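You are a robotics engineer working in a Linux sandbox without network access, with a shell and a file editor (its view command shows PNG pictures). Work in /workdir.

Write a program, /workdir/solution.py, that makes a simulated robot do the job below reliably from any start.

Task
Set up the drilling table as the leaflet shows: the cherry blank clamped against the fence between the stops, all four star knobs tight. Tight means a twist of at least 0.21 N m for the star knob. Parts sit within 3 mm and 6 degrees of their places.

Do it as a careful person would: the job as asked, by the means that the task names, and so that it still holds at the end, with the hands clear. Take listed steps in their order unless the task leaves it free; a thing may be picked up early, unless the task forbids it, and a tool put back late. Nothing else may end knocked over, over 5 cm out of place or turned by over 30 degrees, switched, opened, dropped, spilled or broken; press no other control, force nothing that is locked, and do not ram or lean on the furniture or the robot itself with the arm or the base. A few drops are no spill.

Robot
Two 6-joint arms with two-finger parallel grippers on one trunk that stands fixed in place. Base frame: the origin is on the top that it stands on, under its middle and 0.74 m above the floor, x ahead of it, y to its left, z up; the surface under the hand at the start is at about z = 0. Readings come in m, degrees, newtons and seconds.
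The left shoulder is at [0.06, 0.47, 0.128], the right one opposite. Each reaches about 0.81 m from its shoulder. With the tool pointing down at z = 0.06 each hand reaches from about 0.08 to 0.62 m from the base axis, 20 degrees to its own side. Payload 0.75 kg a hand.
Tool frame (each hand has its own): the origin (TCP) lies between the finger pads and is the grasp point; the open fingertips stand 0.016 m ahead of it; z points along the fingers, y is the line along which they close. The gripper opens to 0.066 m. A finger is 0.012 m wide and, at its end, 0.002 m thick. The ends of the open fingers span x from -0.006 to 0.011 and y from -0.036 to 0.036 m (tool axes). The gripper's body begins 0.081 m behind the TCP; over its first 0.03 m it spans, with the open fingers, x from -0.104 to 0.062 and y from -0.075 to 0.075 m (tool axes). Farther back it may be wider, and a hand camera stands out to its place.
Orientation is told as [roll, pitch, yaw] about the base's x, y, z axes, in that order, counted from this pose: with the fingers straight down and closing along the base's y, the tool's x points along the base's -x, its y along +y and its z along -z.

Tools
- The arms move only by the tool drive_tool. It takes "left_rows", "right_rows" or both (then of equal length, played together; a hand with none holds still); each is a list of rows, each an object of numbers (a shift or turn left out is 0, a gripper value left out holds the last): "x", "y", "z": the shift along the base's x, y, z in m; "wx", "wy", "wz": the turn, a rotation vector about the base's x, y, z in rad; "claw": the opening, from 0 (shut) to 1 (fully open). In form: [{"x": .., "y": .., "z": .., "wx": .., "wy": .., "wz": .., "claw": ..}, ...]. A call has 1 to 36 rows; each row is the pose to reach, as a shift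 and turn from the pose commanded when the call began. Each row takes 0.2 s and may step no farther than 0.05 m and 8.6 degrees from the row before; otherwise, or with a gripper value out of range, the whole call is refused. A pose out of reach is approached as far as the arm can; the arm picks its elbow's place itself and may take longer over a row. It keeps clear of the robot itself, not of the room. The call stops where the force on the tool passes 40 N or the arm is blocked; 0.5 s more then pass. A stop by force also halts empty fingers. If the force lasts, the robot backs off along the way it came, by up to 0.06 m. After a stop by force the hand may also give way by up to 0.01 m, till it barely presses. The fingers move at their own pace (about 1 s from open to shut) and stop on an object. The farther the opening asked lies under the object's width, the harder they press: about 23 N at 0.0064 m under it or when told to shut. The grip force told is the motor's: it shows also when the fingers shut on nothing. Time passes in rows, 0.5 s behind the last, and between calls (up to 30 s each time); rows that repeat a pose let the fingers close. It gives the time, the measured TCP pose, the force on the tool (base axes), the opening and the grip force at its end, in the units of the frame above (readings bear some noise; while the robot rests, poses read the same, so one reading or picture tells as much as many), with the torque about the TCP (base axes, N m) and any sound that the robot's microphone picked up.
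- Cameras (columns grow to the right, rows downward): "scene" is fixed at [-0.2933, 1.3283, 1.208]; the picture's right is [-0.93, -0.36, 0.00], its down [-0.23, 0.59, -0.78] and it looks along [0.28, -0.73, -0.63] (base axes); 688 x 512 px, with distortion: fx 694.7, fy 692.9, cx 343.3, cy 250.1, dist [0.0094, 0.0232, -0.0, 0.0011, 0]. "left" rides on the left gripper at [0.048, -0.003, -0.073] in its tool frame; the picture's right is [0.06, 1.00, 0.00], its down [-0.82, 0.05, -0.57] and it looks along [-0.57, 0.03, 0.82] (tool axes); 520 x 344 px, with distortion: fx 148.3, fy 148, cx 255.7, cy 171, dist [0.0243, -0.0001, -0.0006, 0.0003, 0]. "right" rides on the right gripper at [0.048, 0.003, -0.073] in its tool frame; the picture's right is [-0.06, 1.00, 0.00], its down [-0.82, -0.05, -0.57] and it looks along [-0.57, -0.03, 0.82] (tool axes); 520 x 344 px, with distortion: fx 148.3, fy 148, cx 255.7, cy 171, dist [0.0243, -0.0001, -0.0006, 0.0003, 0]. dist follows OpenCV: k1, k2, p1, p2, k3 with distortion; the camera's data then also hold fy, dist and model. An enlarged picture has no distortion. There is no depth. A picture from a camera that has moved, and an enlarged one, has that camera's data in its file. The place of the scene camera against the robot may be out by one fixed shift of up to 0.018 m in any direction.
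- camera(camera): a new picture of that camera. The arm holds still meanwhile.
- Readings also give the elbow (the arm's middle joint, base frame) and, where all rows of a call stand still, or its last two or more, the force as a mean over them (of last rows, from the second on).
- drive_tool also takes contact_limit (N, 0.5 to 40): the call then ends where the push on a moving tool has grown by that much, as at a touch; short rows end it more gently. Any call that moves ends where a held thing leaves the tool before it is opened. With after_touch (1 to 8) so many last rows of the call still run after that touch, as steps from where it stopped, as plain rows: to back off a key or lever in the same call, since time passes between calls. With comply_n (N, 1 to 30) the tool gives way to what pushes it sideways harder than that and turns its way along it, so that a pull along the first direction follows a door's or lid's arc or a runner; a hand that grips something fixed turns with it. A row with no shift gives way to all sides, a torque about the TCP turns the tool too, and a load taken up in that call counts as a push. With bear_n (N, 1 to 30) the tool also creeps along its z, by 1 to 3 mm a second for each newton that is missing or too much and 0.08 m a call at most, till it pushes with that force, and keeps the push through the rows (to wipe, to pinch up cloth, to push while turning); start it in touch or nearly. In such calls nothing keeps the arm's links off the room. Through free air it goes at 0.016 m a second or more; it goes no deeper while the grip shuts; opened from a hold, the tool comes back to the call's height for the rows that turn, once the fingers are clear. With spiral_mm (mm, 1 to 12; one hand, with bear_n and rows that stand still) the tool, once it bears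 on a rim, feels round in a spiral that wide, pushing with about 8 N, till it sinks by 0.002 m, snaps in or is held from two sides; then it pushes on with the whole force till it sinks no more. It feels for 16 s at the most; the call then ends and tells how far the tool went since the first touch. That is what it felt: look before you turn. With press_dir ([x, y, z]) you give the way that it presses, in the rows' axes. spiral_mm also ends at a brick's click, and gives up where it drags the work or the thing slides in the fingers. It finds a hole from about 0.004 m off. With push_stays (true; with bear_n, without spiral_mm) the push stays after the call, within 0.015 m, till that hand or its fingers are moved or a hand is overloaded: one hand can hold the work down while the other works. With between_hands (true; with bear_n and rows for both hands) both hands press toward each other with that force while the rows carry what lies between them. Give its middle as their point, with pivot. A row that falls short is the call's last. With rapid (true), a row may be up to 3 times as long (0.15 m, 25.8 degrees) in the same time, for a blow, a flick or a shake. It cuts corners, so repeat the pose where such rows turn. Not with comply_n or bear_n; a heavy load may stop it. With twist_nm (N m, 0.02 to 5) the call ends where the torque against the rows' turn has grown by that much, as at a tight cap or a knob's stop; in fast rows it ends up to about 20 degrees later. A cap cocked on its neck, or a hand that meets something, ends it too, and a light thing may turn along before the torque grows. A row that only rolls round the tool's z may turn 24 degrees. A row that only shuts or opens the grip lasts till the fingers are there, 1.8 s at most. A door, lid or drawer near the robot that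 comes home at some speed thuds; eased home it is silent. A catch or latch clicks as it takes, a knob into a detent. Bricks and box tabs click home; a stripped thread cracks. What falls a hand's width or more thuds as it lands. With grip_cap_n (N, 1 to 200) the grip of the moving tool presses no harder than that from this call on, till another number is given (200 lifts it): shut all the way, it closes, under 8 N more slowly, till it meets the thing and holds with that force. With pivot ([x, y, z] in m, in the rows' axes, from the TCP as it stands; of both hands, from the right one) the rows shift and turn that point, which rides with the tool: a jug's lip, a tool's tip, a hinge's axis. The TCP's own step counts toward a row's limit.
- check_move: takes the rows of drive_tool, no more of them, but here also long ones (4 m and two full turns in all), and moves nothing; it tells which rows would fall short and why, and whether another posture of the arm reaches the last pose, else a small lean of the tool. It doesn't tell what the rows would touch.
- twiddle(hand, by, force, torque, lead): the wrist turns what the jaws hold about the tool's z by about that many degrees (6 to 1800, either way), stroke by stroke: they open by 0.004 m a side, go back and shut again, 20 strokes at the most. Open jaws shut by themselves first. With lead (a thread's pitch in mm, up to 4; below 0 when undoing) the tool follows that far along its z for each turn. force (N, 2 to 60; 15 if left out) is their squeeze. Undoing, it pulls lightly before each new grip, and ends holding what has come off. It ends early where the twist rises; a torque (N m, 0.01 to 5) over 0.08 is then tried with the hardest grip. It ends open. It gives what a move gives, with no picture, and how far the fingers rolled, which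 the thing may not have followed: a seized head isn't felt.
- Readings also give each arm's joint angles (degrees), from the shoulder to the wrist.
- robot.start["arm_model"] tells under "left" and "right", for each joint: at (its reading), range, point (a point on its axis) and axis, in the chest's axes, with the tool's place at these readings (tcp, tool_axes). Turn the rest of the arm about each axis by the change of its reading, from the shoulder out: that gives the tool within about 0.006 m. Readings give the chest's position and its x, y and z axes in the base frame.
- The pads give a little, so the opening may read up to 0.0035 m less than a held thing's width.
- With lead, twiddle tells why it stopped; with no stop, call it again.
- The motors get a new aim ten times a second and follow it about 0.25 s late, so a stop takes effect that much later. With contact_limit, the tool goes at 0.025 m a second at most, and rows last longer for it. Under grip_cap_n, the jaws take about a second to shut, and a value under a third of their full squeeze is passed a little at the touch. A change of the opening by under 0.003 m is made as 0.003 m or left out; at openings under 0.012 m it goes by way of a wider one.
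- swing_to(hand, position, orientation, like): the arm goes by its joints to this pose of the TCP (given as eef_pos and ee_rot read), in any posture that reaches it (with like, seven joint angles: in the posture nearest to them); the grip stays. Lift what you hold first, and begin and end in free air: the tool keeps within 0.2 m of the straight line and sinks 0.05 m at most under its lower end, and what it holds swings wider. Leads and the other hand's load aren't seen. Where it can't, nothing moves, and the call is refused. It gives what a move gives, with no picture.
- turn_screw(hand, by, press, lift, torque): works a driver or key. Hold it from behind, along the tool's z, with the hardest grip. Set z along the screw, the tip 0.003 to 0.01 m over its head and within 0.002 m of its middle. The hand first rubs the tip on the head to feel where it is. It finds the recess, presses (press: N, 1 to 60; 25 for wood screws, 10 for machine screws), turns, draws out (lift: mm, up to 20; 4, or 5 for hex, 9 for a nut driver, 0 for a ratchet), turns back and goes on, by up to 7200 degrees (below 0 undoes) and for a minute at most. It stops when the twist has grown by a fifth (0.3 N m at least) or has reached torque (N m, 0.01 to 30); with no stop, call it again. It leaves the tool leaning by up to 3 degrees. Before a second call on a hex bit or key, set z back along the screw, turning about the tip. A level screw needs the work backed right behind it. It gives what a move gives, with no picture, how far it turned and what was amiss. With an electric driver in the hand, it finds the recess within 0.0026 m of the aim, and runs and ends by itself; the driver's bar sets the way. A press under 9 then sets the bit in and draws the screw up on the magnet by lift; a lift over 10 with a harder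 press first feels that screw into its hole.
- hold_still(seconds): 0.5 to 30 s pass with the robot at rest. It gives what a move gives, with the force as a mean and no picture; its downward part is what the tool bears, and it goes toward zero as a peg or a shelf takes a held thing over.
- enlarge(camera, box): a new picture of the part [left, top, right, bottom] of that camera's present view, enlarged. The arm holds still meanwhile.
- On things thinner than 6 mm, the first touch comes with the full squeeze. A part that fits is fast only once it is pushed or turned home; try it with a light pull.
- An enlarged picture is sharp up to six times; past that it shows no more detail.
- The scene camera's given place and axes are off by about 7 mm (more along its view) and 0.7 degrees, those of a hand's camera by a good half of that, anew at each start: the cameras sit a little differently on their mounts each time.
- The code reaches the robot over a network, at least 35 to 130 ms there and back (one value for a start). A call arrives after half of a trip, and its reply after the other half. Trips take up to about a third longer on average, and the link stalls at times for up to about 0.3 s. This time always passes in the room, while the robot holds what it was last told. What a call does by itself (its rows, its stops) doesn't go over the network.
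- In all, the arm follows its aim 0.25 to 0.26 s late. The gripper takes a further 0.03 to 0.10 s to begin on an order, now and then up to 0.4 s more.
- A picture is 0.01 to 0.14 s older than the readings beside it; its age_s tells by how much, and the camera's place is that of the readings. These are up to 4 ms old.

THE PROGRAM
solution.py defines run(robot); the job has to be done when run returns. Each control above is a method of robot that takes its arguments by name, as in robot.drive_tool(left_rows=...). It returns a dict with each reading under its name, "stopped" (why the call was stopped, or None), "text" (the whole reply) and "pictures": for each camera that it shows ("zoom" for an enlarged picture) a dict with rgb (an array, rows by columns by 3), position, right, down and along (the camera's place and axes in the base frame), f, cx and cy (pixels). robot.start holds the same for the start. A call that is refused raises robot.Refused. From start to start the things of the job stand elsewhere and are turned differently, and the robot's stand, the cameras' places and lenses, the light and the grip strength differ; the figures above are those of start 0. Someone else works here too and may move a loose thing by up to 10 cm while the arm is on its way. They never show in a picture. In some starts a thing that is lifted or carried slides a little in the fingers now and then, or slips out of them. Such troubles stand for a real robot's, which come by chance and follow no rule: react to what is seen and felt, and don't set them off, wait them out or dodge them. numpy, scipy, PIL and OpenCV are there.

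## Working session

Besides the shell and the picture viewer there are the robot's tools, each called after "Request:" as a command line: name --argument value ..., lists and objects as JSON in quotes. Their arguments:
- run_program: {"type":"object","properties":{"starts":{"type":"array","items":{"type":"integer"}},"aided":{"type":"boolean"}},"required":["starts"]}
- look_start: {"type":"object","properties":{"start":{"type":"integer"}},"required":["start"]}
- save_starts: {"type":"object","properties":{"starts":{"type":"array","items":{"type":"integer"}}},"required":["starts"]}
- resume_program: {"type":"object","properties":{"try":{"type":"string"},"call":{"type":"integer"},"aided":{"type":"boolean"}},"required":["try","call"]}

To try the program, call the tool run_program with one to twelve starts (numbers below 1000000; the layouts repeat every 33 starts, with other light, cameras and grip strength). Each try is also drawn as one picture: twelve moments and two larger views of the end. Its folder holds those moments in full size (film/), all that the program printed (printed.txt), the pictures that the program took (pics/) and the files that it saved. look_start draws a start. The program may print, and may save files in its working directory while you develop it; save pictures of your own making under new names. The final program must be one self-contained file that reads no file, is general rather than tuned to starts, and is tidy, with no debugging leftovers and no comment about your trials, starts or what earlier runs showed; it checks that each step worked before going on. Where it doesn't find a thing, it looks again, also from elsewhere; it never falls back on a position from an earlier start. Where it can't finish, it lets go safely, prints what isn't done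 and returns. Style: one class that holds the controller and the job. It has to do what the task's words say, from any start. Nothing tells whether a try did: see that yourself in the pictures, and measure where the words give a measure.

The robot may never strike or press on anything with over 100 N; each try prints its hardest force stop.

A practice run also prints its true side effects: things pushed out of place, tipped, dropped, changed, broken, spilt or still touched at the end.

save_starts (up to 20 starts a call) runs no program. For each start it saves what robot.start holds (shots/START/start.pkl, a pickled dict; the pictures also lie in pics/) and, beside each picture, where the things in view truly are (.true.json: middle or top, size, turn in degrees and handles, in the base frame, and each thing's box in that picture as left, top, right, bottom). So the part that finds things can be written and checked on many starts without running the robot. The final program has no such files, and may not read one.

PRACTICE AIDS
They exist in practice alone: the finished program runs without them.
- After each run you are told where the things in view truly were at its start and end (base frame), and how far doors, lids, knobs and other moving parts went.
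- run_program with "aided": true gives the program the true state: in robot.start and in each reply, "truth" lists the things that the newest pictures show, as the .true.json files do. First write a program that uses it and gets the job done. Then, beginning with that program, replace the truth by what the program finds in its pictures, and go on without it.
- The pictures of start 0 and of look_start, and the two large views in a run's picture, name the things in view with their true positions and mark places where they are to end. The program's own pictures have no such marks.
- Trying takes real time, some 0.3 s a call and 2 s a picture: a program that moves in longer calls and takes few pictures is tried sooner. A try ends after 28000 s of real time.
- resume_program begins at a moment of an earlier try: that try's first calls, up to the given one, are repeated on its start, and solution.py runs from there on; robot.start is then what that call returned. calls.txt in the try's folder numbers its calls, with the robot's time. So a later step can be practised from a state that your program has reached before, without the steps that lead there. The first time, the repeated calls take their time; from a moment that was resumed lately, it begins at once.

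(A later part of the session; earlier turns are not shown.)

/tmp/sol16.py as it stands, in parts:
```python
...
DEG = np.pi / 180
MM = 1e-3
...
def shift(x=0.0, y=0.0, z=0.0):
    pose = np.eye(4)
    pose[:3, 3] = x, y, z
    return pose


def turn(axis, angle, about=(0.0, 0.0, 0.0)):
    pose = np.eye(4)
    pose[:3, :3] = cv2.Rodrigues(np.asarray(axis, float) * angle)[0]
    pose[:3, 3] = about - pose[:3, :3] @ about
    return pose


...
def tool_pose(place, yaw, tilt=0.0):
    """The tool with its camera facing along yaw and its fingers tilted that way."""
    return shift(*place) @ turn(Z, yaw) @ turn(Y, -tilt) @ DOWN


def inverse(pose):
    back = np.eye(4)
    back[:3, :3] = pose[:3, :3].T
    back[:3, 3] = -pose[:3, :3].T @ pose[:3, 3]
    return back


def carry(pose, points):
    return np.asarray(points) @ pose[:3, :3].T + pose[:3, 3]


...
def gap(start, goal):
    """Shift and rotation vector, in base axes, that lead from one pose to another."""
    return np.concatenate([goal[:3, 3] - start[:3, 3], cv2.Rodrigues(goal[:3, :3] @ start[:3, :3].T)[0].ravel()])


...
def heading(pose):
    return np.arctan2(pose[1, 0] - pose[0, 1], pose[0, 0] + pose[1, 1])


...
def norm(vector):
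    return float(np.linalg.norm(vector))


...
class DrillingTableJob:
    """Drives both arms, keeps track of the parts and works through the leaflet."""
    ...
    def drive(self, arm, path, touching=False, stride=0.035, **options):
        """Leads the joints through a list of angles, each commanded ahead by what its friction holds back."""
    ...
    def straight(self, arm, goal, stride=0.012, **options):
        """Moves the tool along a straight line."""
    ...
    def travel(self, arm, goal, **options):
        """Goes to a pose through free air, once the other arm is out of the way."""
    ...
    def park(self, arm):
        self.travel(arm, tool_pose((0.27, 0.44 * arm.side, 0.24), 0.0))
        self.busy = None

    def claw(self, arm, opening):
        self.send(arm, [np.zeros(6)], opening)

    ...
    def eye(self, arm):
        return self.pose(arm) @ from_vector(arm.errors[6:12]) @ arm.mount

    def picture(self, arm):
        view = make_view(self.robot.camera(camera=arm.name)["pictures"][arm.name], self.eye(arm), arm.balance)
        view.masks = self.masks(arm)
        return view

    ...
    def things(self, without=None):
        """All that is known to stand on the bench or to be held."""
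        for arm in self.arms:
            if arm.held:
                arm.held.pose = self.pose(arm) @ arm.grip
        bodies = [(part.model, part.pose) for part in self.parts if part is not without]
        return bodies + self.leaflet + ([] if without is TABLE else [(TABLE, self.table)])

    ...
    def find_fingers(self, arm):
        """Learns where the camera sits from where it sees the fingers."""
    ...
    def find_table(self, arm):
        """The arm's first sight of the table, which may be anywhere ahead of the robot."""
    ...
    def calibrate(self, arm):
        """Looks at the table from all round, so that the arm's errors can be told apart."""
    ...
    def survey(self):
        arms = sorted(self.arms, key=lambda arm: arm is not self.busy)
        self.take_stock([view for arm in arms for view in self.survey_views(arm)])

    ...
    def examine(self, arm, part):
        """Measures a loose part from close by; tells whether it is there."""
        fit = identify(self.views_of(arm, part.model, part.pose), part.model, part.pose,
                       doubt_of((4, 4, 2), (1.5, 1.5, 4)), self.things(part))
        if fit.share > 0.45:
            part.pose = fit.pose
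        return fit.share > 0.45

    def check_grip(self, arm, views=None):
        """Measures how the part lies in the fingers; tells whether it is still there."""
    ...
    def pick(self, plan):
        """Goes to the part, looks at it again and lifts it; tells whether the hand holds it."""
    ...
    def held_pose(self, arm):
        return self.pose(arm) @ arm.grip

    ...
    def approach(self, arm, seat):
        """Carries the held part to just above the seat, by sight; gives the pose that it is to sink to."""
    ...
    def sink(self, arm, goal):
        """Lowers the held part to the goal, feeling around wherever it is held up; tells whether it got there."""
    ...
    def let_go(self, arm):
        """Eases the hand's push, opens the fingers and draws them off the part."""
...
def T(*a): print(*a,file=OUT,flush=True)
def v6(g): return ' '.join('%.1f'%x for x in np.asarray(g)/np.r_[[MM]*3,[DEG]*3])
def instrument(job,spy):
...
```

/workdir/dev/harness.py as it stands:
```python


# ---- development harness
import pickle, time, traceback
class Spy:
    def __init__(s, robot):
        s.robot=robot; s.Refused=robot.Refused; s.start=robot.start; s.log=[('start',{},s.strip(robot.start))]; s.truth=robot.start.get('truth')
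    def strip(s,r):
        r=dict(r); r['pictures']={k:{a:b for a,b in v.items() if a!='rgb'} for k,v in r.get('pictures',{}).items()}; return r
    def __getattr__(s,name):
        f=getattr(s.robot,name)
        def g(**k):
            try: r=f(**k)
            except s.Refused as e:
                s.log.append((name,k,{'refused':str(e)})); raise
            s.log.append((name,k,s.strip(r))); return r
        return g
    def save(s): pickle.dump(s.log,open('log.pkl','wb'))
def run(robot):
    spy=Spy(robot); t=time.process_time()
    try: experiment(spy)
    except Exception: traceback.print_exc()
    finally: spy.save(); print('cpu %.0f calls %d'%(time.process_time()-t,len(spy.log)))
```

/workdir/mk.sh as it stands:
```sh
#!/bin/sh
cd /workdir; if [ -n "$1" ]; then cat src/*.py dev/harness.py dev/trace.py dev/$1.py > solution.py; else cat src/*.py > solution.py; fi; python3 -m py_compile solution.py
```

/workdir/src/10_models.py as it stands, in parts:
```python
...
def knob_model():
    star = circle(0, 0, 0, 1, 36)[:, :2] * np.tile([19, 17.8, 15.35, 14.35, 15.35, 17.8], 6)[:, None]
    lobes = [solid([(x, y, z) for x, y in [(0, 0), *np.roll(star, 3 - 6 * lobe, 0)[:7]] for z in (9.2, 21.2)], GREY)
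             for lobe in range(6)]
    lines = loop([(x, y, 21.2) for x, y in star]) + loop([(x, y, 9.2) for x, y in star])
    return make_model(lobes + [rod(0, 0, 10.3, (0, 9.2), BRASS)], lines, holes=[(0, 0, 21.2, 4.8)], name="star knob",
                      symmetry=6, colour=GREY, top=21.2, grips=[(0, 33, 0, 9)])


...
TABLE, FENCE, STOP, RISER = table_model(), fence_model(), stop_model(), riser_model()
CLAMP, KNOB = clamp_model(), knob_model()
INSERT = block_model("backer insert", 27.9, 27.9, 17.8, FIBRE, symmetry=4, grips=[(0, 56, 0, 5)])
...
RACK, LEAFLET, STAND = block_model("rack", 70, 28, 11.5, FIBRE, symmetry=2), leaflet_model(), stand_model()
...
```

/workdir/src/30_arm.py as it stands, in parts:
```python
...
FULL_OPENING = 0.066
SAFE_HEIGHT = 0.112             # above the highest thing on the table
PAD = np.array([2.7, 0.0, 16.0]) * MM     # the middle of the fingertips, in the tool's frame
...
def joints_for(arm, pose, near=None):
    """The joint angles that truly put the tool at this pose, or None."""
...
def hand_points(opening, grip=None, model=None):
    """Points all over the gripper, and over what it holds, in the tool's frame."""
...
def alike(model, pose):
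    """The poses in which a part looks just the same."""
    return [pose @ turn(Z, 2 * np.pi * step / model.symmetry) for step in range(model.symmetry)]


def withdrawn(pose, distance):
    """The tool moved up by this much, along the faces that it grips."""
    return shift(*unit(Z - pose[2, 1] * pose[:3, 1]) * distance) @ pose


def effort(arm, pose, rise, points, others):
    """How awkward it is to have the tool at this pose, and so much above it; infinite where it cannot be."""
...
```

View /workdir/v/m1.png

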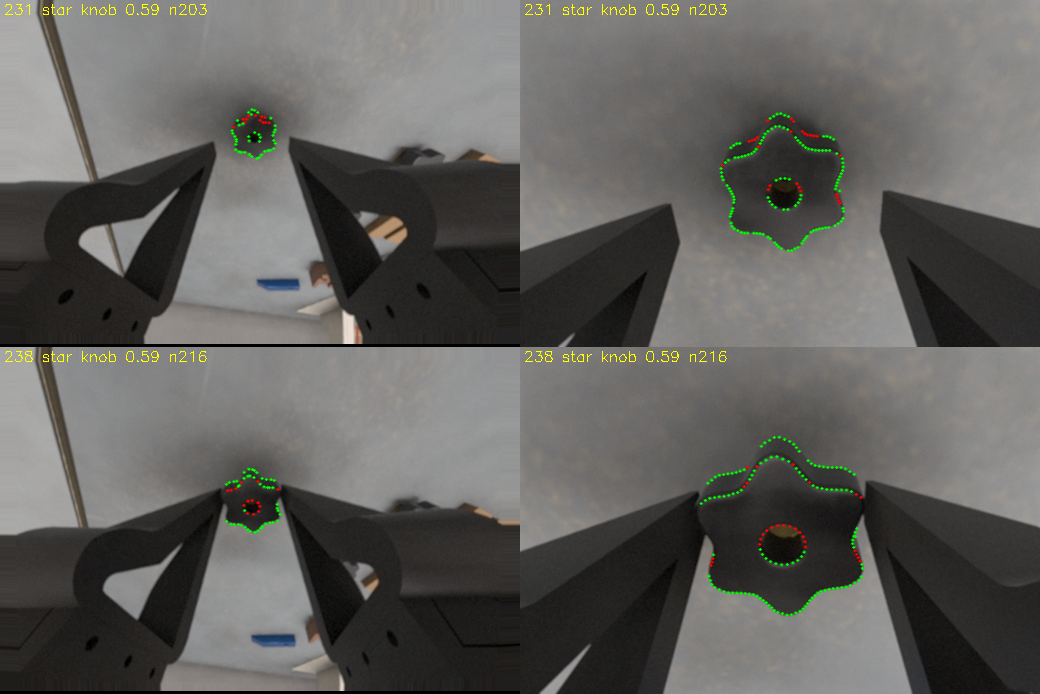

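```bash
cd /workdir; sed -i 's/symmetry=6, colour=GREY, top=21.2, grips=\[(0, 33, 0, 9)\])/symmetry=6, colour=GREY, top=21.2, grips=[(0, 38, 0, 8)])/' src/10_models.py
cat > src/60_knob.py <<'E'

    # ------------------------------------------------------------ tightening

    def choose_stroke(self, knob, seat):
        """The arm, and the longest row of tool poses clockwise around the knob that it can go through."""
        others, points, strokes = self.things(knob) + [(STAND, np.eye(4))], hand_points(KNOB_OPENING), []
        middle = carry(seat, 15 * MM * Z)
        for arm in self.arms:
            bearing = np.arctan2(*(middle - arm.shoulder)[1::-1])
            for tilt in np.array([0, 15, 20, 25, 30, 35]) * DEG:
                def tool(yaw):
                    return tool_pose(middle, bearing + yaw * DEG, tilt) @ shift(z=-8 * MM)
                half = 0
                while half < (45 if tilt else 135) and max(effort(arm, tool(side * (half + 15)), 4 * MM, points, others)
                                                           for side in (-1, 1)) < 9:
                    half += 15
                if half:
                    strokes.append(Record(cost=tilt / DEG - half, arm=arm,
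                                          tools=[tool(yaw) for yaw in np.arange(half, -half - 1, -7.5)]))
        return min(strokes, key=lambda stroke: stroke.cost, default=None)

    def follow(self, arm, poses, **options):
        """Moves the tool through poses that lie close together."""
        path = [arm.joints]
        for pose in poses:
            path.append(joints_for(arm, pose, path[-1]))
            if path[-1] is None:
                return False
        return self.drive(arm, path[1:], **options)
E
python3 - <<'E'
import re
p='/workdir/src/30_arm.py'; s=open(p).read()
s=s.replace("SAFE_HEIGHT = 0.112 ","KNOB_OPENING = 0.05\nSAFE_HEIGHT = 0.112 ")
open(p,'w').write(s)
E
cat > dev/x5.py <<'E'
def experiment(robot):
    job=DrillingTableJob(robot); instrument(job,robot); views=[]
    for arm in job.arms:
        ok=job.find_fingers(arm),job.find_table(arm),job.calibrate(arm)
    job.survey()
    def seat(model,x,y,z,entry): return Record(model=model,poses=alike(model,job.table@shift(x*MM,y*MM,z*MM)),entry=entry*MM)
    def put(s):
        for _ in range(6):
            plan=job.plan(s,[p for p in job.parts if p.model is s.model and not p.fitted])
            if not plan or not job.pick(plan): continue
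            arm=plan.take.arm
            t=s if plan.via is None else Record(model=s.model,poses=alike(s.model,plan.via),entry=0)
            goal=job.approach(arm,t)
            if goal is None: arm.held=None; job.claw(arm,0.066); job.survey(); continue
            job.sink(arm,goal); job.check_grip(arm); T('HELD',v6(gap(goal,job.held_pose(arm))))
            job.let_go(arm); job.examine(arm,plan.part); T('LEFT',v6(gap(goal,plan.part.pose)))
            if plan.via is None: plan.part.fitted=True; return plan.part
    def truth(pose):
        ts=robot.log[-1][2].get('truth',[])
        k=min([t for t in ts if 'knob' in t['name']],key=lambda t:norm(np.array(t['centre'])-pose[:3,3]),default=None)
        tb=[t for t in ts if t['name']=='drilling table']
        return (k and (k['centre'],k['yaw'],k['tilt']),tb and (tb[0]['centre'],tb[0]['yaw']))
    def state(arm):
        R=job.readings
        return 'F %s M %s lag %s op %.1f %s %s'%(np.round(R[arm.name+'_force']).astype(int).tolist(),R[arm.name+'_moment'],np.round(arm.slack/DEG,1).tolist(),arm.opening/MM,R['stopped'] or '',[R[k] for k in R if 'sound' in k or 'heard' in k])
    def screw(knob,pose,n):
        st=job.choose_stroke(knob,pose); arm=st.arm; T('STROKE',arm.name,st.cost,len(st.tools))
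        job.travel(arm,withdrawn(st.tools[0],0.035),opening=KNOB_OPENING)
        job.examine(arm,knob)
        job.straight(arm,st.tools[0]); job.straight(arm,st.tools[0])
        hold=inverse(st.tools[0])@pose; total=0; stops=0
        for i in range(n):
            job.claw(arm,0.0); now=job.pose(arm); T(' shut',v6(gap(st.tools[0],now)),state(arm))
            press=0 if i<2 else 0.002
            sp=7.5 if not stops else 1.5
            angles=np.arange(1,len(st.tools))*sp*DEG
            if stops: angles=np.arange(1,25)*sp*DEG
            ok=job.follow(arm,[now@hold@shift(z=-press-a/(2*np.pi)*0.00125)@turn(Z,-a)@inverse(hold) for a in angles],touching=True,twist_nm=0.15 if not stops else 0.3)
            a=(heading(now@hold)-heading(job.pose(arm)@hold)+0.3)%(2*np.pi)-0.3; total+=a
            T(' turned %.0f total %.0f'%(a/DEG,total/DEG),v6(gap(pose,job.pose(arm)@hold)),state(arm))
            job.claw(arm,KNOB_OPENING)
            k=min(int(round(a/DEG/7.5)),len(st.tools)-1)
            job.follow(arm,st.tools[max(k,0)::-1]); T(' back',v6(gap(st.tools[0],job.pose(arm))))
            v=job.picture(arm); T(' TRUTH',truth(pose))
            stops=stops+1 if not ok else 0
            if stops>=3: break
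        job.straight(arm,withdrawn(st.tools[0],0.035)); job.examine(arm,knob); T('END',v6(gap(pose,knob.pose)))
    def knob(x,y,z,n):
        s=seat(KNOB,x,y,z+7,6.3); s.poses=[s.poses[0]@turn(Z,a*DEG) for a in range(0,360,15)]
        screw(put(s),job.table@shift(x*MM,y*MM,z*MM),n)
    put(seat(INSERT,20,0,12,18))
    put(seat(FENCE,70,0,30,58.2))
    knob(70,70,75,16)
    knob(70,-70,75,40)
    job.park(job.busy)
E
./mk.sh x5
```

```text
(no output)
```

Request:
run_program --starts '[1]' --aided true

```text
start 1: the program ran to its end; ended at 1334 s after 537 calls; force stops 1, the hardest at 40 N; side effects: none; picture: runs/017_start1/film.png
truly, at the start (base frame, m): drilling table middle [0.395, 0.06, 0.044], turned -90.0 degrees; backer insert middle [0.471, 0.479, 0.009], turned -173.0 degrees; maple fence middle [0.219, 0.014, 0.029], turned 87.0 degrees; cherry rail blank middle [0.392, 0.282, 0.01], turned -5.0 degrees; stop block middle [0.058, 0.266, 0.029], turned -43.0 degrees; walnut riser middle [0.166, -0.265, 0.015], turned 69.0 degrees; hold-down arm middle [0.382, -0.373, 0.008], turned 173.0 degrees; stop block middle [0.355, 0.536, 0.029], turned 101.0 degrees; walnut riser middle [0.477, -0.192, 0.015], turned -73.0 degrees; hold-down arm middle [0.578, -0.235, 0.008], turned -154.0 degrees; star knob middle [0.244, -0.255, 0.011], turned -60.0 degrees; star knob middle [0.271, -0.41, 0.011], turned 87.0 degrees; star knob middle [0.328, -0.268, 0.011], turned -150.0 degrees; star knob middle [0.247, -0.321, 0.011], turned -19.0 degrees; drilling table leaflet middle [0.686, 0.14, 0.133], turned -95.0 degrees
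truly, at the end (base frame, m): drilling table middle [0.393, 0.061, 0.044], turned -90.0 degrees; backer insert middle [0.413, 0.061, 0.029], turned -180.0 degrees; maple fence middle [0.463, 0.06, 0.059], turned 90.0 degrees; cherry rail blank middle [0.392, 0.282, 0.01], turned -5.0 degrees; stop block middle [0.058, 0.266, 0.029], turned -43.0 degrees; walnut riser middle [0.166, -0.265, 0.015], turned 69.0 degrees; hold-down arm middle [0.382, -0.373, 0.008], turned 173.0 degrees; stop block middle [0.355, 0.536, 0.029], turned 101.0 degrees; walnut riser middle [0.477, -0.192, 0.015], turned -73.0 degrees; hold-down arm middle [0.578, -0.235, 0.008], turned -154.0 degrees; star knob middle [0.244, -0.255, 0.011], turned -60.0 degrees; star knob middle [0.271, -0.41, 0.011], turned 87.0 degrees; star knob middle [0.462, 0.131, 0.089], turned -43.0 degrees; star knob middle [0.552, 0.048, 0.011], turned 65.0 degrees
cpu 59 calls 538
```

```bash
cd /workdir; cut -c1-230 runs/017_start1/trace.txt | head -150
```

```text
find_fingers 1-2 True
find_table 3-6 True
calibrate 7-20 True
find_fingers 21-22 True
find_table 23-26 True
calibrate 27-40 True
survey 41-77 ['fence', 'blank', 'block', 'block', 'arm', 'arm', 'insert', 'riser', 'riser', 'knob', 'knob', 'knob', 'knob']
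plan 78-77 backer insert cost 0.8 left at [465.0, 478.0, 20.0] slant 1 via None
 travel 78-78 True l z54.4 err 2.3 1.4 -1.7 0.3 0.4 0.4 F [0, -1, 4] 
 examine 79-80 False backer insert 0.18 462.6 478.2 -1.4 0.3 -0.4 7.5
 survey 81-117 ['fence', 'blank', 'block', 'block', 'arm', 'arm', 'insert', 'riser', 'riser', 'knob', 'knob', 'knob', 'knob']
pick 78-117 False
plan 118-117 backer insert cost 1.0 left at [560.0, 461.0, 19.0] slant 1 via None
  park 118-118 None
 travel 118-119 True l z54.2 err 2.7 -1.6 1.2 -0.4 -0.1 -0.3 F [1, 0, 4] 
 examine 120-121 True backer insert 0.79 558.5 460.6 -0.3 -0.1 -0.6 12.8
 straight 122-122 True l z43.5 err 0.3 -1.3 -0.4 0.4 0.4 -0.3 F [18, -1, -1] 
 straight 123-123 True l z20.7 err -1.6 1.5 0.1 -0.1 0.0 0.3 F [2, 0, 4] 
 claw 124-124 0.0 -> 55.0 25.4 N
 straight 125-125 True l z55.7 err 1.3 -2.6 0.5 0.1 0.1 -0.6 F [2, 0, -8] 
  m 127 backer insert 0.63 339 -1.9 0.2 0.1 -0.3 -0.5 0.3
 check_grip 126-127 True
pick 118-127 True
 travel 128-128 True l z59.1 err -2.1 1.1 0.6 -0.2 -0.2 0.3 F [1, -2, 5] 
  m 130 drilling table 0.67 493 -0.4 -0.3 -1.5 0.2 -0.1 -0.1
  m 130 backer insert 0.73 339 0.1 0.1 -0.3 0.3 0.2 0.2
 check_grip 129-130 True
 straight 131-131 True l z55.8 err 1.5 1.2 0.3 0.1 -0.1 0.1 F [-10, 12, -1] 
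  m 133 drilling table 0.80 537 0.1 0.2 0.9 -0.0 -0.0 0.0
  m 133 backer insert 0.57 355 5.0 -2.3 -8.4 -0.2 8.2 -0.1
 check_grip 132-133 True
 straight 134-134 True l z48.5 err -1.0 -1.5 -1.4 -0.0 0.4 -0.0 F [12, -17, -1] 
approach 128-134 ..
 straight 135-135 True l z40.1 err -1.3 -1.5 2.5 -0.2 -0.3 -0.4 F [0, -5, 6] 
 straight 136-136 True l z35.6 err -0.7 -1.7 5.6 -0.5 -0.4 -0.1 F [0, -4, 10] 
 straight 137-137 True l z34.1 err 0.1 -1.7 6.6 -0.5 -0.5 0.2 F [-4, 0, 9] 
 straight 138-138 True l z33.7 err 0.4 -1.6 7.0 -0.5 -0.3 0.0 F [-15, 15, 4] 
 straight 139-139 True l z33.7 err 0.6 -2.7 5.5 -0.6 -0.5 -0.7 F [0, -5, 12] 
 straight 140-140 True l z32.1 err 1.7 -1.9 6.9 -0.7 -0.7 0.2 F [7, -11, 15] 
 straight 141-141 True l z32.0 err 0.2 -1.6 7.1 -0.5 -0.5 -0.5 F [-13, 13, 5] 
 straight 142-142 True l z32.0 err 1.4 -3.3 6.9 -0.6 -0.7 -1.1 F [5, -12, 15] 
 straight 143-143 True l z31.9 err 1.5 -1.0 7.1 -0.5 -0.7 0.7 F [-2, 2, 9] 
 straight 144-144 True l z31.9 err -0.0 -2.5 7.1 -0.6 -0.7 -0.6 F [-10, 10, 6] 
 straight 145-145 True l z32.0 err 2.4 -2.6 6.9 -0.7 -0.7 -0.7 F [1, -3, 10] 
 straight 146-146 True l z31.9 err 0.1 -0.2 7.2 -0.6 -0.4 0.2 F [-14, 13, 4] 
 straight 147-147 True l z32.0 err 0.5 -3.0 7.1 -0.6 -0.7 -1.1 F [7, -15, 14] 
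 straight 148-148 True l z32.1 err 2.2 -0.9 7.0 -0.6 -0.8 -0.4 F [3, -2, 10] 
 straight 149-149 True l z32.0 err -1.2 -1.1 7.1 -0.6 -0.5 0.3 F [-11, 10, 6] 
 straight 150-150 True l z32.1 err 1.6 -3.0 6.8 -0.6 -1.0 -1.5 F [8, -14, 13] 
 straight 151-151 True l z31.8 err 1.1 -0.0 7.5 -0.6 -0.3 0.1 F [-14, 15, 5] 
sink 135-151 False
 m 153 drilling table 0.86 416 -0.2 0.3 0.2 -0.0 0.0 -0.0
 m 153 backer insert 0.52 346 -6.2 2.3 4.1 -0.5 -20.3 -0.2
check_grip 152-153 True
HELD 8.9 0.1 9.3 -0.0 -20.6 0.5
 straight 154-154 True l z39.4 err 0.2 -0.5 0.3 0.1 0.1 -0.1 F [3, -7, 1] 
 claw 155-155 66.0 -> 65.8 0.0 N
 straight 156-156 True l z77.3 err -0.0 -0.2 1.3 -0.3 -0.1 -0.3 F [1, -1, -7] 
let_go 154-156 None
examine 157-158 True backer insert 0.55 414.8 60.2 21.4 0.6 -21.2 0.7
LEFT 8.8 -0.1 9.4 0.7 -21.2 0.7
plan 159-158 maple fence cost 4.6 left at [210.0, 12.0, 39.0] slant 12 via None
 travel 159-159 True l z83.7 err -0.6 1.7 1.5 -0.2 -0.2 0.1 F [1, -1, 5] 
 examine 160-161 True maple fence 0.94 210.6 14.1 0.5 -1.3 0.1 176.6
 straight 162-162 True l z71.7 err 0.2 0.0 -0.7 0.0 0.1 0.0 F [-1, 0, 6] 
 straight 163-163 True l z38.9 err 0.2 -0.7 0.9 0.1 0.1 0.3 F [1, -2, 5] 
 claw 164-164 0.0 -> 39.8 25.0 N
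 straight 165-165 True l z73.9 err 1.2 3.1 -9.3 0.9 -0.0 0.3 F [0, 0, -11] 
  m 167 maple fence 0.84 260 1.0 0.3 0.4 0.3 -0.7 0.0
 check_grip 166-167 True
pick 159-167 True
 travel 168-168 True l z135.2 err 2.1 -0.2 15.4 -1.1 -0.5 -0.3 F [11, -11, 2] 
  m 170 drilling table 0.90 300 -0.7 0.3 -0.0 -0.0 -0.1 0.0
  m 170 maple fence 0.73 260 -0.2 -0.1 0.1 0.1 0.0 0.0
 check_grip 169-170 True
 straight 171-171 True l z132.3 err -0.1 -0.7 -11.6 0.7 0.4 0.5 F [2, -1, 1] 
  m 173 drilling table 0.88 299 -0.4 0.4 -0.3 -0.0 -0.0 0.1
  m 173 maple fence 0.73 260 -0.1 -0.1 -0.1 0.0 0.1 -0.0
 check_grip 172-173 True
 straight 174-174 True l z132.1 err 0.9 0.1 -1.7 -0.0 0.5 -0.3 F [0, -1, -10] 
approach 168-174 ..
 straight 175-175 True l z123.4 err -1.1 -0.4 -3.1 0.4 0.0 0.1 F [18, -16, -2] 
 straight 176-176 True l z113.3 err -1.1 0.7 -3.0 0.6 0.1 0.1 F [21, -20, -2] 
 straight 177-177 True l z103.3 err -0.9 0.6 -0.4 0.4 0.1 0.2 F [19, -19, -2] 
 straight 178-178 True l z95.9 err -0.7 1.3 -3.5 0.1 0.4 0.2 F [6, -6, 0] 
 straight 179-179 True l z85.4 err -1.4 -0.5 1.6 0.4 -0.3 -0.0 F [3, -2, 2] 
 straight 180-180 True l z80.0 err -0.8 -0.6 2.2 0.2 -0.4 0.1 F [2, -2, 2] 
 straight 181-181 True l z75.2 err -1.3 0.0 0.6 0.3 -0.3 0.1 F [4, -3, 2] 
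 straight 182-182 True l z68.8 err -1.3 -0.0 1.9 0.2 -0.4 0.2 F [2, 0, 2] 
 straight 183-183 True l z65.9 err -0.8 -0.3 4.1 -0.0 -0.4 0.2 F [-10, 10, -2] 
sink 175-183 True
 m 185 drilling table 0.85 331 0.6 -0.4 0.8 -0.0 -0.1 -0.2
 m 185 maple fence 0.75 251 1.3 0.5 -1.7 0.1 0.5 0.1
check_grip 184-185 True
HELD 0.5 1.1 3.5 0.5 -0.4 -0.0
 straight 186-186 True l z71.0 err -0.3 -0.1 0.0 0.2 0.1 -0.0 F [-3, 5, -7] 
 claw 187-187 50.0 -> 49.7 0.0 N
 straight 188-188 True l z116.7 err -1.8 -1.0 6.2 -0.0 -0.7 0.2 F [1, -2, -7] 
let_go 186-188 None
examine 189-190 True maple fence 0.78 456.0 59.8 30.4 0.3 0.2 -179.9
LEFT -0.1 -0.5 0.4 0.1 -0.2 0.1
plan 191-190 star knob cost 11.4 right at [315.0, -271.0, 23.0] slant 48 via None
  park 191-191 None
 travel 191-192 True r z56.1 err 1.1 2.2 0.9 -0.3 0.6 0.2 F [2, 0, 5] 
 examine 193-194 True star knob 0.55 318.2 -267.7 0.2 0.3 0.0 89.5
 straight 195-195 True r z44.1 err 0.9 0.5 1.1 -0.2 -0.2 0.6 F [3, 0, 6] 
 straight 196-196 True r z23.1 err -0.4 0.2 -0.1 0.0 0.1 0.1 F [2, 1, 8] 
 claw 197-197 0.0 -> 37.0 24.7 N
 straight 198-198 True r z58.1 err -0.3 -1.2 -2.6 -0.1 0.3 0.0 F [-3, 2, -9] 
  m 200 star knob 0.63 196 -0.7 0.2 0.4 0.0 -1.3 -0.9
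 check_grip 199-200 True
pick 191-200 True
 travel 201-201 True r z119.0 err -1.6 -0.5 0.0 0.1 -0.0 0.3 F [3, 6, 5] 
  m 203 drilling table 0.79 135 -1.0 -0.3 -0.7 0.0 -0.1 -0.1
  m 203 star knob 0.66 196 0.1 0.1 -0.1 -0.4 0.1 -0.2
 check_grip 202-203 True
 straight 204-204 True r z116.0 err 2.2 0.0 1.7 0.2 -0.2 -0.4 F [-16, -22, -2] 
  m 206 drilling table 0.82 130 0.1 0.2 0.3 -0.0 -0.0 0.1
  m 206 star knob 0.67 196 0.0 0.0 -0.0 -0.3 0.0 -0.2
 check_grip 205-206 True
 straight 207-207 True r z116.0 err 0.6 0.5 1.7 0.2 0.2 0.2 F [10, 12, -3] 
approach 201-207 ..
 straight 208-208 True r z110.8 err -1.3 0.4 -0.6 -0.2 0.1 0.1 F [18, 25, 1] 
 straight 209-209 True r z103.2 err 0.1 -0.1 1.3 -0.0 0.1 0.1 F [1, 0, 14] 
 straight 210-210 True r z101.7 err -0.0 0.0 2.9 0.0 -0.0 -0.3 F [10, 13, 7] 
sink 208-210 True
 m 212 drilling table 0.92 101 -0.0 -0.1 0.9 -0.0 0.1 0.0
 m 212 star knob 0.68 197 0.1 0.0 -0.1 -0.0 -0.6 0.0
check_grip 211-212 True
HELD -0.4 -0.4 0.4 0.6 -0.4 -0.3
 straight 213-213 True r z105.1 err -0.1 -0.2 0.1 0.1 -0.0 0.1 F [-12, -17, -9] 
 claw 214-214 48.0 -> 48.1 0.1 N
 straight 215-215 True r z138.5 err -0.7 -0.1 -4.2 -0.0 0.2 0.1 F [-2, -2, -8] 
let_go 213-215 None
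examine 216-217 True star knob 0.71 455.3 129.6 82.3 0.1 -0.1 59.7
LEFT -0.7 -0.7 0.3 0.1 -0.0 -0.4
STROKE left -135.0 37
 park 218-218 None
travel 218-219 True l z133.0 err 3.0 -3.5 0.9 -0.1 -0.5 -0.3 F [-7, 8, 0] 
examine 220-221 True star knob 0.68 456.1 129.2 83.9 -0.6 1.7 119.4
straight 222-222 True l z98.0 err 2.7 2.6 0.6 0.4 -0.1 0.3 F [15, -13, 1] 
straight 223-223 True l z98.0 err -1.7 -0.4 -2.4 0.3 0.2 -0.4 F [16, -14, 1] 
claw 224-224 0.0 -> 30.4 24.6 N
 shut 0.2 0.5 -1.7 0.1 -0.3 -0.2 F [4, -1, 0] M [-0.26, -0.26, 0.01] lag [0.2, -2.8, 0.1, 0.2, -0.3, -0.2] op 30.4  []
 turned 270 total 270 -0.5 -0.3 -2.9 -0.4 -0.2 89.9 F [-5, 6, -5] M [-0.37, -0.17, 0.07] lag [-0.1, -1.3, -0.4, -0.4, 0.2, -0.4] op 30.1  []
claw 227-227 50.0 -> 50.1 0.0 N
 back 1.8 -2.9 0.4 -0.4 -0.1 0.6
 TRUTH (([0.465, 0.131, 0.093], -26.0, 0), ([0.395, 0.06, 0.044], -90.0))
claw 232-232 0.0 -> 36.1 25.0 N
 shut 0.9 -4.0 -0.3 -0.6 0.1 0.6 F [4, -3, 6] M [0.22, 0.41, 0.06] lag [-0.2, -0.3, -0.9, 0.2, -0.3, 0.2] op 36.1  []
```

View /workdir/runs/017_start1/film.png

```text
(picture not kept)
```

```bash
cd /workdir; cut -c1-200 runs/017_start1/trace.txt | sed -n '150,300p' | grep -v '^claw'
```

```text
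 shut 0.9 -4.0 -0.3 -0.6 0.1 0.6 F [4, -3, 6] M [0.22, 0.41, 0.06] lag [-0.2, -0.3, -0.9, 0.2, -0.3, 0.2] op 36.1  []
 turned 270 total 540 1.4 1.7 -1.3 -0.7 0.8 90.6 F [-3, 5, -6] M [-0.21, -0.05, 0.08] lag [0.6, -0.5, -1.8, -0.5, 0.7, 0.5] op 36.1  []
 back 0.2 -2.4 0.1 -0.2 -0.1 -0.6
 TRUTH (([0.462, 0.133, 0.092], 65.0, 0), ([0.393, 0.062, 0.044], -89.0))
 shut -1.4 -3.5 -0.7 -0.5 0.2 -0.3 F [2, -3, 6] M [0.2, 0.19, 0.02] lag [0.2, -0.3, -0.9, 0.2, -0.3, 0.2] op 32.4  []
 turned 270 total 810 0.9 1.4 -5.1 -0.5 1.2 90.1 F [-4, 2, 1] M [0.22, 0.37, 0.07] lag [0.8, 0.2, -1.0, -0.8, 0.5, 0.3] op 30.4  []
 back 1.3 3.2 1.5 0.4 -0.0 -0.1
 TRUTH (([0.462, 0.132, 0.091], 155.0, 0), ([0.393, 0.061, 0.044], -89.0))
 shut -2.5 -1.1 1.2 0.2 0.3 -0.3 F [-9, 4, 2] M [0.03, -0.09, -0.01] lag [0.2, -0.3, -0.9, 0.2, -0.3, 0.2] op 34.7  []
 turned 270 total 1079 0.8 1.8 -3.2 -0.0 0.5 90.1 F [-7, 3, 0] M [0.11, -0.16, 0.1] lag [0.7, -0.3, -0.2, -0.7, 0.3, 0.1] op 32.2  []
 back 3.2 3.8 -1.5 0.1 -0.1 0.3
 TRUTH (([0.462, 0.132, 0.09], -70.0, 0), ([0.393, 0.062, 0.044], -89.0))
 shut -1.5 -0.9 -1.6 -0.0 0.1 -0.1 F [-6, 2, 4] M [0.03, -0.04, 0.0] lag [0.2, -0.3, -0.9, 0.2, -0.3, 0.2] op 32.2  []
 turned 270 total 1349 -0.1 1.9 -3.3 0.3 1.0 90.1 F [-12, 6, 0] M [-0.22, -0.39, 0.06] lag [0.7, -0.3, 0.4, -1.0, -0.8, 0.3] op 32.2  []
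 back 1.1 -0.7 20.2 -0.7 -1.1 0.3
 TRUTH (([0.462, 0.132, 0.089], 35.0, 0), ([0.393, 0.062, 0.044], -89.0))
 shut 2.3 -1.7 20.1 -0.9 -1.5 0.4 F [-3, 3, -1] M [-0.14, -0.08, -0.03] lag [0.2, -2.8, -0.9, 0.2, -0.3, 0.2] op 0.0  []
 turned 271 total 1620 -4.4 -8.5 17.4 -4.3 2.9 89.9 F [-14, 4, 17] M [0.05, 0.25, 0.06] lag [0.3, 1.8, -3.7, -3.4, 3.2, 1.0] op 0.0  []
 back -5.5 -10.6 21.0 -7.8 3.8 90.7
 TRUTH (([0.462, 0.132, 0.089], -51.0, 0), ([0.393, 0.062, 0.044], -89.0))
 shut -6.2 -9.8 21.8 -7.5 3.9 90.5 F [-10, 9, -3] M [-0.16, -0.29, 0.0] lag [0.0, -1.5, -0.4, 0.0, 0.0, 0.0] op 0.0  []
 turned 41 total 1661 -5.2 -13.8 17.5 -7.5 0.5 49.3 F [1, 0, 12] M [0.23, 0.4, 0.03] lag [0.0, -1.5, -0.4, 0.0, 0.0, 0.0] op 0.0  []
 back -12.3 -20.3 19.2 -8.0 0.6 48.0
 TRUTH (([0.462, 0.132, 0.089], -52.0, 0), ([0.393, 0.062, 0.044], -89.0))
 shut 0.1 -6.4 17.8 -7.3 -0.6 49.3 F [-2, 7, 6] M [0.01, -0.2, 0.03] lag [0.0, -1.5, -0.4, 0.0, 0.0, 0.0] op 0.0  []
 turned 0 total 1661 1.5 -9.0 17.7 -7.3 -0.8 49.1 F [-5, 10, 12] M [-0.12, -0.04, 0.05] lag [0.0, -1.5, -0.4, 0.0, 0.0, 0.0] op 0.0  []
 back -0.8 -7.1 19.3 -7.3 -0.7 49.0
 TRUTH (([0.462, 0.132, 0.089], -47.0, 0), ([0.393, 0.062, 0.044], -89.0))
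 shut 1.3 -5.2 18.3 -7.2 -1.1 49.2 F [6, -6, 4] M [0.26, 0.18, 0.01] lag [0.0, -1.5, -0.4, 0.0, 0.0, 0.0] op 0.0  []
 turned 0 total 1661 1.1 -9.3 18.2 -7.1 -1.2 48.8 F [-1, 2, 3] M [0.02, 0.15, 0.01] lag [0.0, -1.5, -0.4, 0.0, 0.0, 0.0] op 0.0  []
 back -1.4 -7.0 16.2 -6.9 -1.5 48.6
 TRUTH (([0.462, 0.132, 0.089], -44.0, 0), ([0.393, 0.062, 0.044], -89.0))
straight 285-285 False l z133.0 err -1.7 -7.5 -19.0 -6.7 -1.8 48.4 F [-6, 5, 2] 
examine 286-287 True star knob 0.58 456.6 129.0 79.8 -0.9 3.0 136.4
END 0.6 -1.3 4.8 -0.9 3.0 136.4
plan 288-287 star knob cost 4.9 right at [237.0, -322.0, 25.0] slant 18 via None
  park 288-289 None
 travel 288-290 True r z60.3 err 3.3 1.7 0.2 0.1 0.0 0.6 F [0, 2, 6] 
 examine 291-292 True star knob 0.63 236.9 -321.7 1.9 0.0 1.1 100.8
 straight 293-293 True r z49.1 err 1.0 -0.1 0.5 -0.1 -0.1 -0.2 F [2, -1, 7] 
 straight 294-294 True r z26.3 err -2.0 0.9 -0.9 -0.0 0.6 0.6 F [-1, 2, 7] 
 claw 295-295 0.0 -> 37.0 25.4 N
 straight 296-296 True r z61.3 err -0.5 0.1 -1.1 -0.2 0.1 0.1 F [1, 0, -10] 
  m 298 star knob 0.68 221 -1.2 0.3 -0.4 0.1 -0.5 -0.3
 check_grip 297-298 True
pick 288-298 True
 travel 299-299 True r z120.0 err -0.0 -0.1 14.0 0.8 -0.9 0.0 F [11, 14, 5] 
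  m 301 drilling table 0.77 294 -0.4 2.4 0.0 -0.3 -0.2 -0.5
  m 301 star knob 0.64 220 -0.1 -0.1 0.2 -0.1 -0.0 -0.1
 check_grip 300-301 True
 straight 302-302 True r z117.2 err -0.1 0.1 -10.8 -0.7 0.5 -0.1 F [6, 4, 11] 
  m 304 drilling table 0.84 244 -0.3 0.2 0.3 0.2 -0.0 -0.2
  m 304 star knob 0.57 220 -0.2 -0.1 0.3 -0.3 -0.2 0.1
 check_grip 303-304 True
 straight 305-305 True r z117.4 err -1.2 -1.2 -6.1 -0.7 0.6 0.3 F [-4, -5, -8] 
approach 299-305 ..
 straight 306-306 True r z104.2 err 1.7 2.0 8.5 0.8 -0.9 0.1 F [17, 21, 5] 
 straight 307-307 True r z105.7 err 1.8 1.5 6.8 1.0 -0.8 0.0 F [-8, -10, 2] 
 straight 308-308 True r z105.5 err 1.0 1.8 7.2 0.7 -0.5 -0.1 F [-17, -20, -2] 
 straight 309-309 True r z105.7 err 1.5 0.9 6.9 0.6 -0.7 -0.3 F [6, 7, 10] 
 straight 310-310 True r z105.6 err 2.0 2.4 7.1 0.7 -0.8 -0.2 F [13, 15, 9] 
 straight 311-311 True r z105.7 err 0.1 2.6 6.9 0.7 -0.3 0.1 F [-16, -18, -2] 
 straight 312-312 True r z105.6 err 1.6 2.0 7.2 0.8 -0.5 -0.0 F [19, 22, 4] 
 straight 313-313 True r z105.8 err 0.6 3.1 7.0 0.9 -0.6 0.0 F [0, 1, 6] 
 straight 314-314 True r z105.8 err 1.1 1.7 7.0 0.5 -0.3 0.0 F [-8, -8, 1] 
 straight 315-315 True r z105.8 err 2.0 2.8 7.0 0.8 -0.5 0.2 F [19, 23, 4] 
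 straight 316-316 True r z105.8 err 0.1 1.6 6.7 0.7 -0.6 0.0 F [4, 4, 6] 
 straight 317-317 True r z105.5 err 2.1 -0.1 6.8 0.9 -0.4 -0.5 F [12, 15, 13] 
 straight 318-318 True r z105.4 err 1.9 2.7 7.1 0.8 -0.7 -0.1 F [2, 3, 2] 
 straight 319-319 True r z105.5 err 1.4 0.7 7.1 0.7 -0.9 -0.2 F [-16, -20, -4] 
 straight 320-320 True r z105.6 err 3.5 2.0 7.0 0.7 -0.7 -0.1 F [3, 5, -3] 
 straight 321-321 True r z105.7 err 1.7 2.5 6.9 0.7 -0.5 -0.3 F [-3, -2, 5] 
sink 306-321 False
 m 323 drilling table 0.82 251 1.0 -0.3 -0.7 -0.0 0.2 0.2
 m 323 star knob 0.62 220 0.0 -0.0 -0.1 -0.1 0.2 -0.0
check_grip 322-323 True
HELD 3.5 2.4 6.3 0.8 -0.5 -0.1
 straight 324-324 True r z112.3 err 0.9 1.4 7.0 0.6 -0.3 -0.0 F [-12, -13, -6] 
 claw 325-325 48.0 -> 48.1 0.1 N
 straight 326-326 True r z147.5 err 0.8 0.9 0.4 0.3 -0.1 -0.2 F [-17, -20, -8] 
let_go 324-326 None
examine 327-328 False star knob 0.18 459.7 -7.3 88.3 0.5 -0.8 44.9
LEFT 3.5 2.4 6.3 0.8 -0.5 -0.1
STROKE right -25.0 13
travel 329-329 True r z132.5 err 0.0 -0.0 0.1 -0.0 0.1 0.0 F [-21, -19, -7] 
examine 330-331 False star knob 0.11 459.7 -7.3 88.3 0.5 -0.8 44.9
straight 332-332 True r z97.5 err -0.1 1.0 0.6 -0.1 -0.2 0.2 F [23, 21, 3] 
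straight 333-333 True r z97.5 err 0.2 -0.4 0.9 -0.0 -0.1 0.1 F [22, 22, 3] 
 shut -0.4 -0.7 0.8 0.3 -0.0 -0.2 F [20, 21, 2] M [-0.34, 0.23, 0.12] lag [-0.2, -3.0, 0.1, 0.2, -0.3, 0.1] op 7.4  []
 turned 90 total 90 0.4 -0.3 1.3 0.3 0.3 -89.9 F [-18, -23, 0] M [0.22, -0.12, 0.13] lag [0.3, -0.4, -0.6, -0.4, 0.3, 0.7] op 7.4  []
 back 1.4 -0.7 -1.6 -0.1 0.2 0.2
 TRUTH (([0.552, 0.048, 0.011], 65.0, 180), ([0.392, 0.061, 0.044], -90.0))
 shut -0.2 -0.3 -1.8 -0.2 0.7 0.5 F [-20, -19, -1] M [0.23, -0.29, -0.13] lag [-0.2, -0.4, -0.9, 0.2, 0.3, -0.2] op 7.4  []
 turned 90 total 180 0.4 -0.3 -1.6 -1.2 -0.2 -89.8 F [-16, -22, -1] M [0.41, -0.06, 0.18] lag [0.1, -1.5, 1.4, 0.2, -1.4, 0.3] op 7.4  []
 back 1.1 0.1 -0.4 0.1 -0.6 -0.4
 TRUTH (([0.552, 0.048, 0.011], 65.0, 180), ([0.392, 0.061, 0.044], -90.0))
 shut -0.5 0.6 -0.5 0.3 -0.2 -0.2 F [-4, -3, 2] M [-0.08, -0.09, -0.04] lag [-0.2, -0.4, -0.9, 0.2, 0.3, -0.2] op 7.4  []
 turned 90 total 270 1.2 -0.1 -0.4 0.1 -0.5 -90.1 F [-15, -22, 0] M [0.35, -0.11, 0.16] lag [0.2, -0.9, 0.5, 0.1, -0.9, 0.8] op 7.4  []
 back 1.6 -1.0 1.0 -0.1 -0.1 -0.2
 TRUTH (([0.552, 0.048, 0.011], 65.0, 180), ([0.392, 0.061, 0.044], -90.0))
 shut -0.0 -0.0 0.8 -0.1 0.2 0.2 F [-8, -8, 2] M [0.07, 0.08, -0.05] lag [-0.2, -0.4, -0.9, 0.2, 0.3, -0.2] op 7.4  []
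 turned 90 total 360 0.5 -0.4 0.9 -0.7 -0.6 -90.0 F [-15, -20, 0] M [0.38, -0.09, 0.14] lag [0.1, -1.1, 0.9, 0.2, -1.2, 0.3] op 7.4  []
 back 1.3 -2.1 -0.3 0.1 -0.3 -0.2
 TRUTH (([0.552, 0.048, 0.011], 65.0, 180), ([0.392, 0.061, 0.044], -90.0))
 shut 0.2 -1.1 -0.9 0.0 -0.3 0.1 F [2, 1, 5] M [-0.15, 0.25, 0.08] lag [-0.2, -0.4, -0.9, 0.2, 0.3, -0.2] op 7.4  []
 turned 90 total 450 1.2 -0.1 -0.5 0.0 -0.8 -90.1 F [-15, -20, -2] M [0.35, -0.07, 0.13] lag [0.0, -1.2, 1.3, 0.1, -1.3, 0.3] op 7.4  []
 back 0.2 -0.4 -0.4 0.3 -0.3 -0.2
 TRUTH (([0.552, 0.048, 0.011], 65.0, 180), ([0.393, 0.061, 0.044], -90.0))
 shut 0.1 -0.2 -0.2 0.1 -0.2 -0.0 F [-2, -1, 4] M [-0.22, 0.08, 0.06] lag [-0.2, -0.4, -0.9, 0.2, 0.3, -0.2] op 7.4  []
 turned 90 total 540 2.1 0.2 0.2 0.4 -0.3 -90.0 F [-16, -23, 0] M [0.29, -0.11, 0.13] lag [0.3, -0.6, 0.2, -0.1, -0.3, 0.5] op 7.4  []
 back 1.3 0.0 -0.5 -0.1 0.4 0.0
 TRUTH (([0.552, 0.048, 0.011], 65.0, 180), ([0.393, 0.061, 0.044], -90.0))
 shut 0.0 0.8 -3.8 -0.2 0.6 0.5 F [15, 15, 11] M [-0.41, 0.14, 0.03] lag [-0.2, -0.4, -0.9, 0.2, 0.3, -0.2] op 7.4  []
 turned 90 total 631 -0.4 -0.4 -2.8 -1.3 -0.2 -89.9 F [-16, -24, 0] M [0.51, -0.11, 0.19] lag [0.1, -1.1, 1.2, 0.0, -1.8, 0.4] op 7.4  []
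 back 0.5 -1.4 4.1 0.1 -0.2 -0.3
 TRUTH (([0.552, 0.048, 0.011], 65.0, 180), ([0.393, 0.061, 0.044], -90.0))
 shut 0.3 -1.0 3.5 -0.0 -0.1 -0.0 F [8, 7, 8] M [-0.34, 0.31, 0.09] lag [-0.2, -0.4, -0.9, 0.2, 0.3, -0.2] op 7.1  []
 turned 90 total 721 1.2 -0.2 4.0 0.0 -0.4 -90.1 F [-14, -22, 0] M [0.31, -0.06, 0.15] lag [0.1, -0.9, 0.7, 0.0, -0.8, 0.4] op 7.4  []
 back 0.4 -0.5 0.6 0.1 -0.1 -0.0
 TRUTH (([0.552, 0.048, 0.011], 65.0, 180), ([0.393, 0.061, 0.044], -90.0))
```

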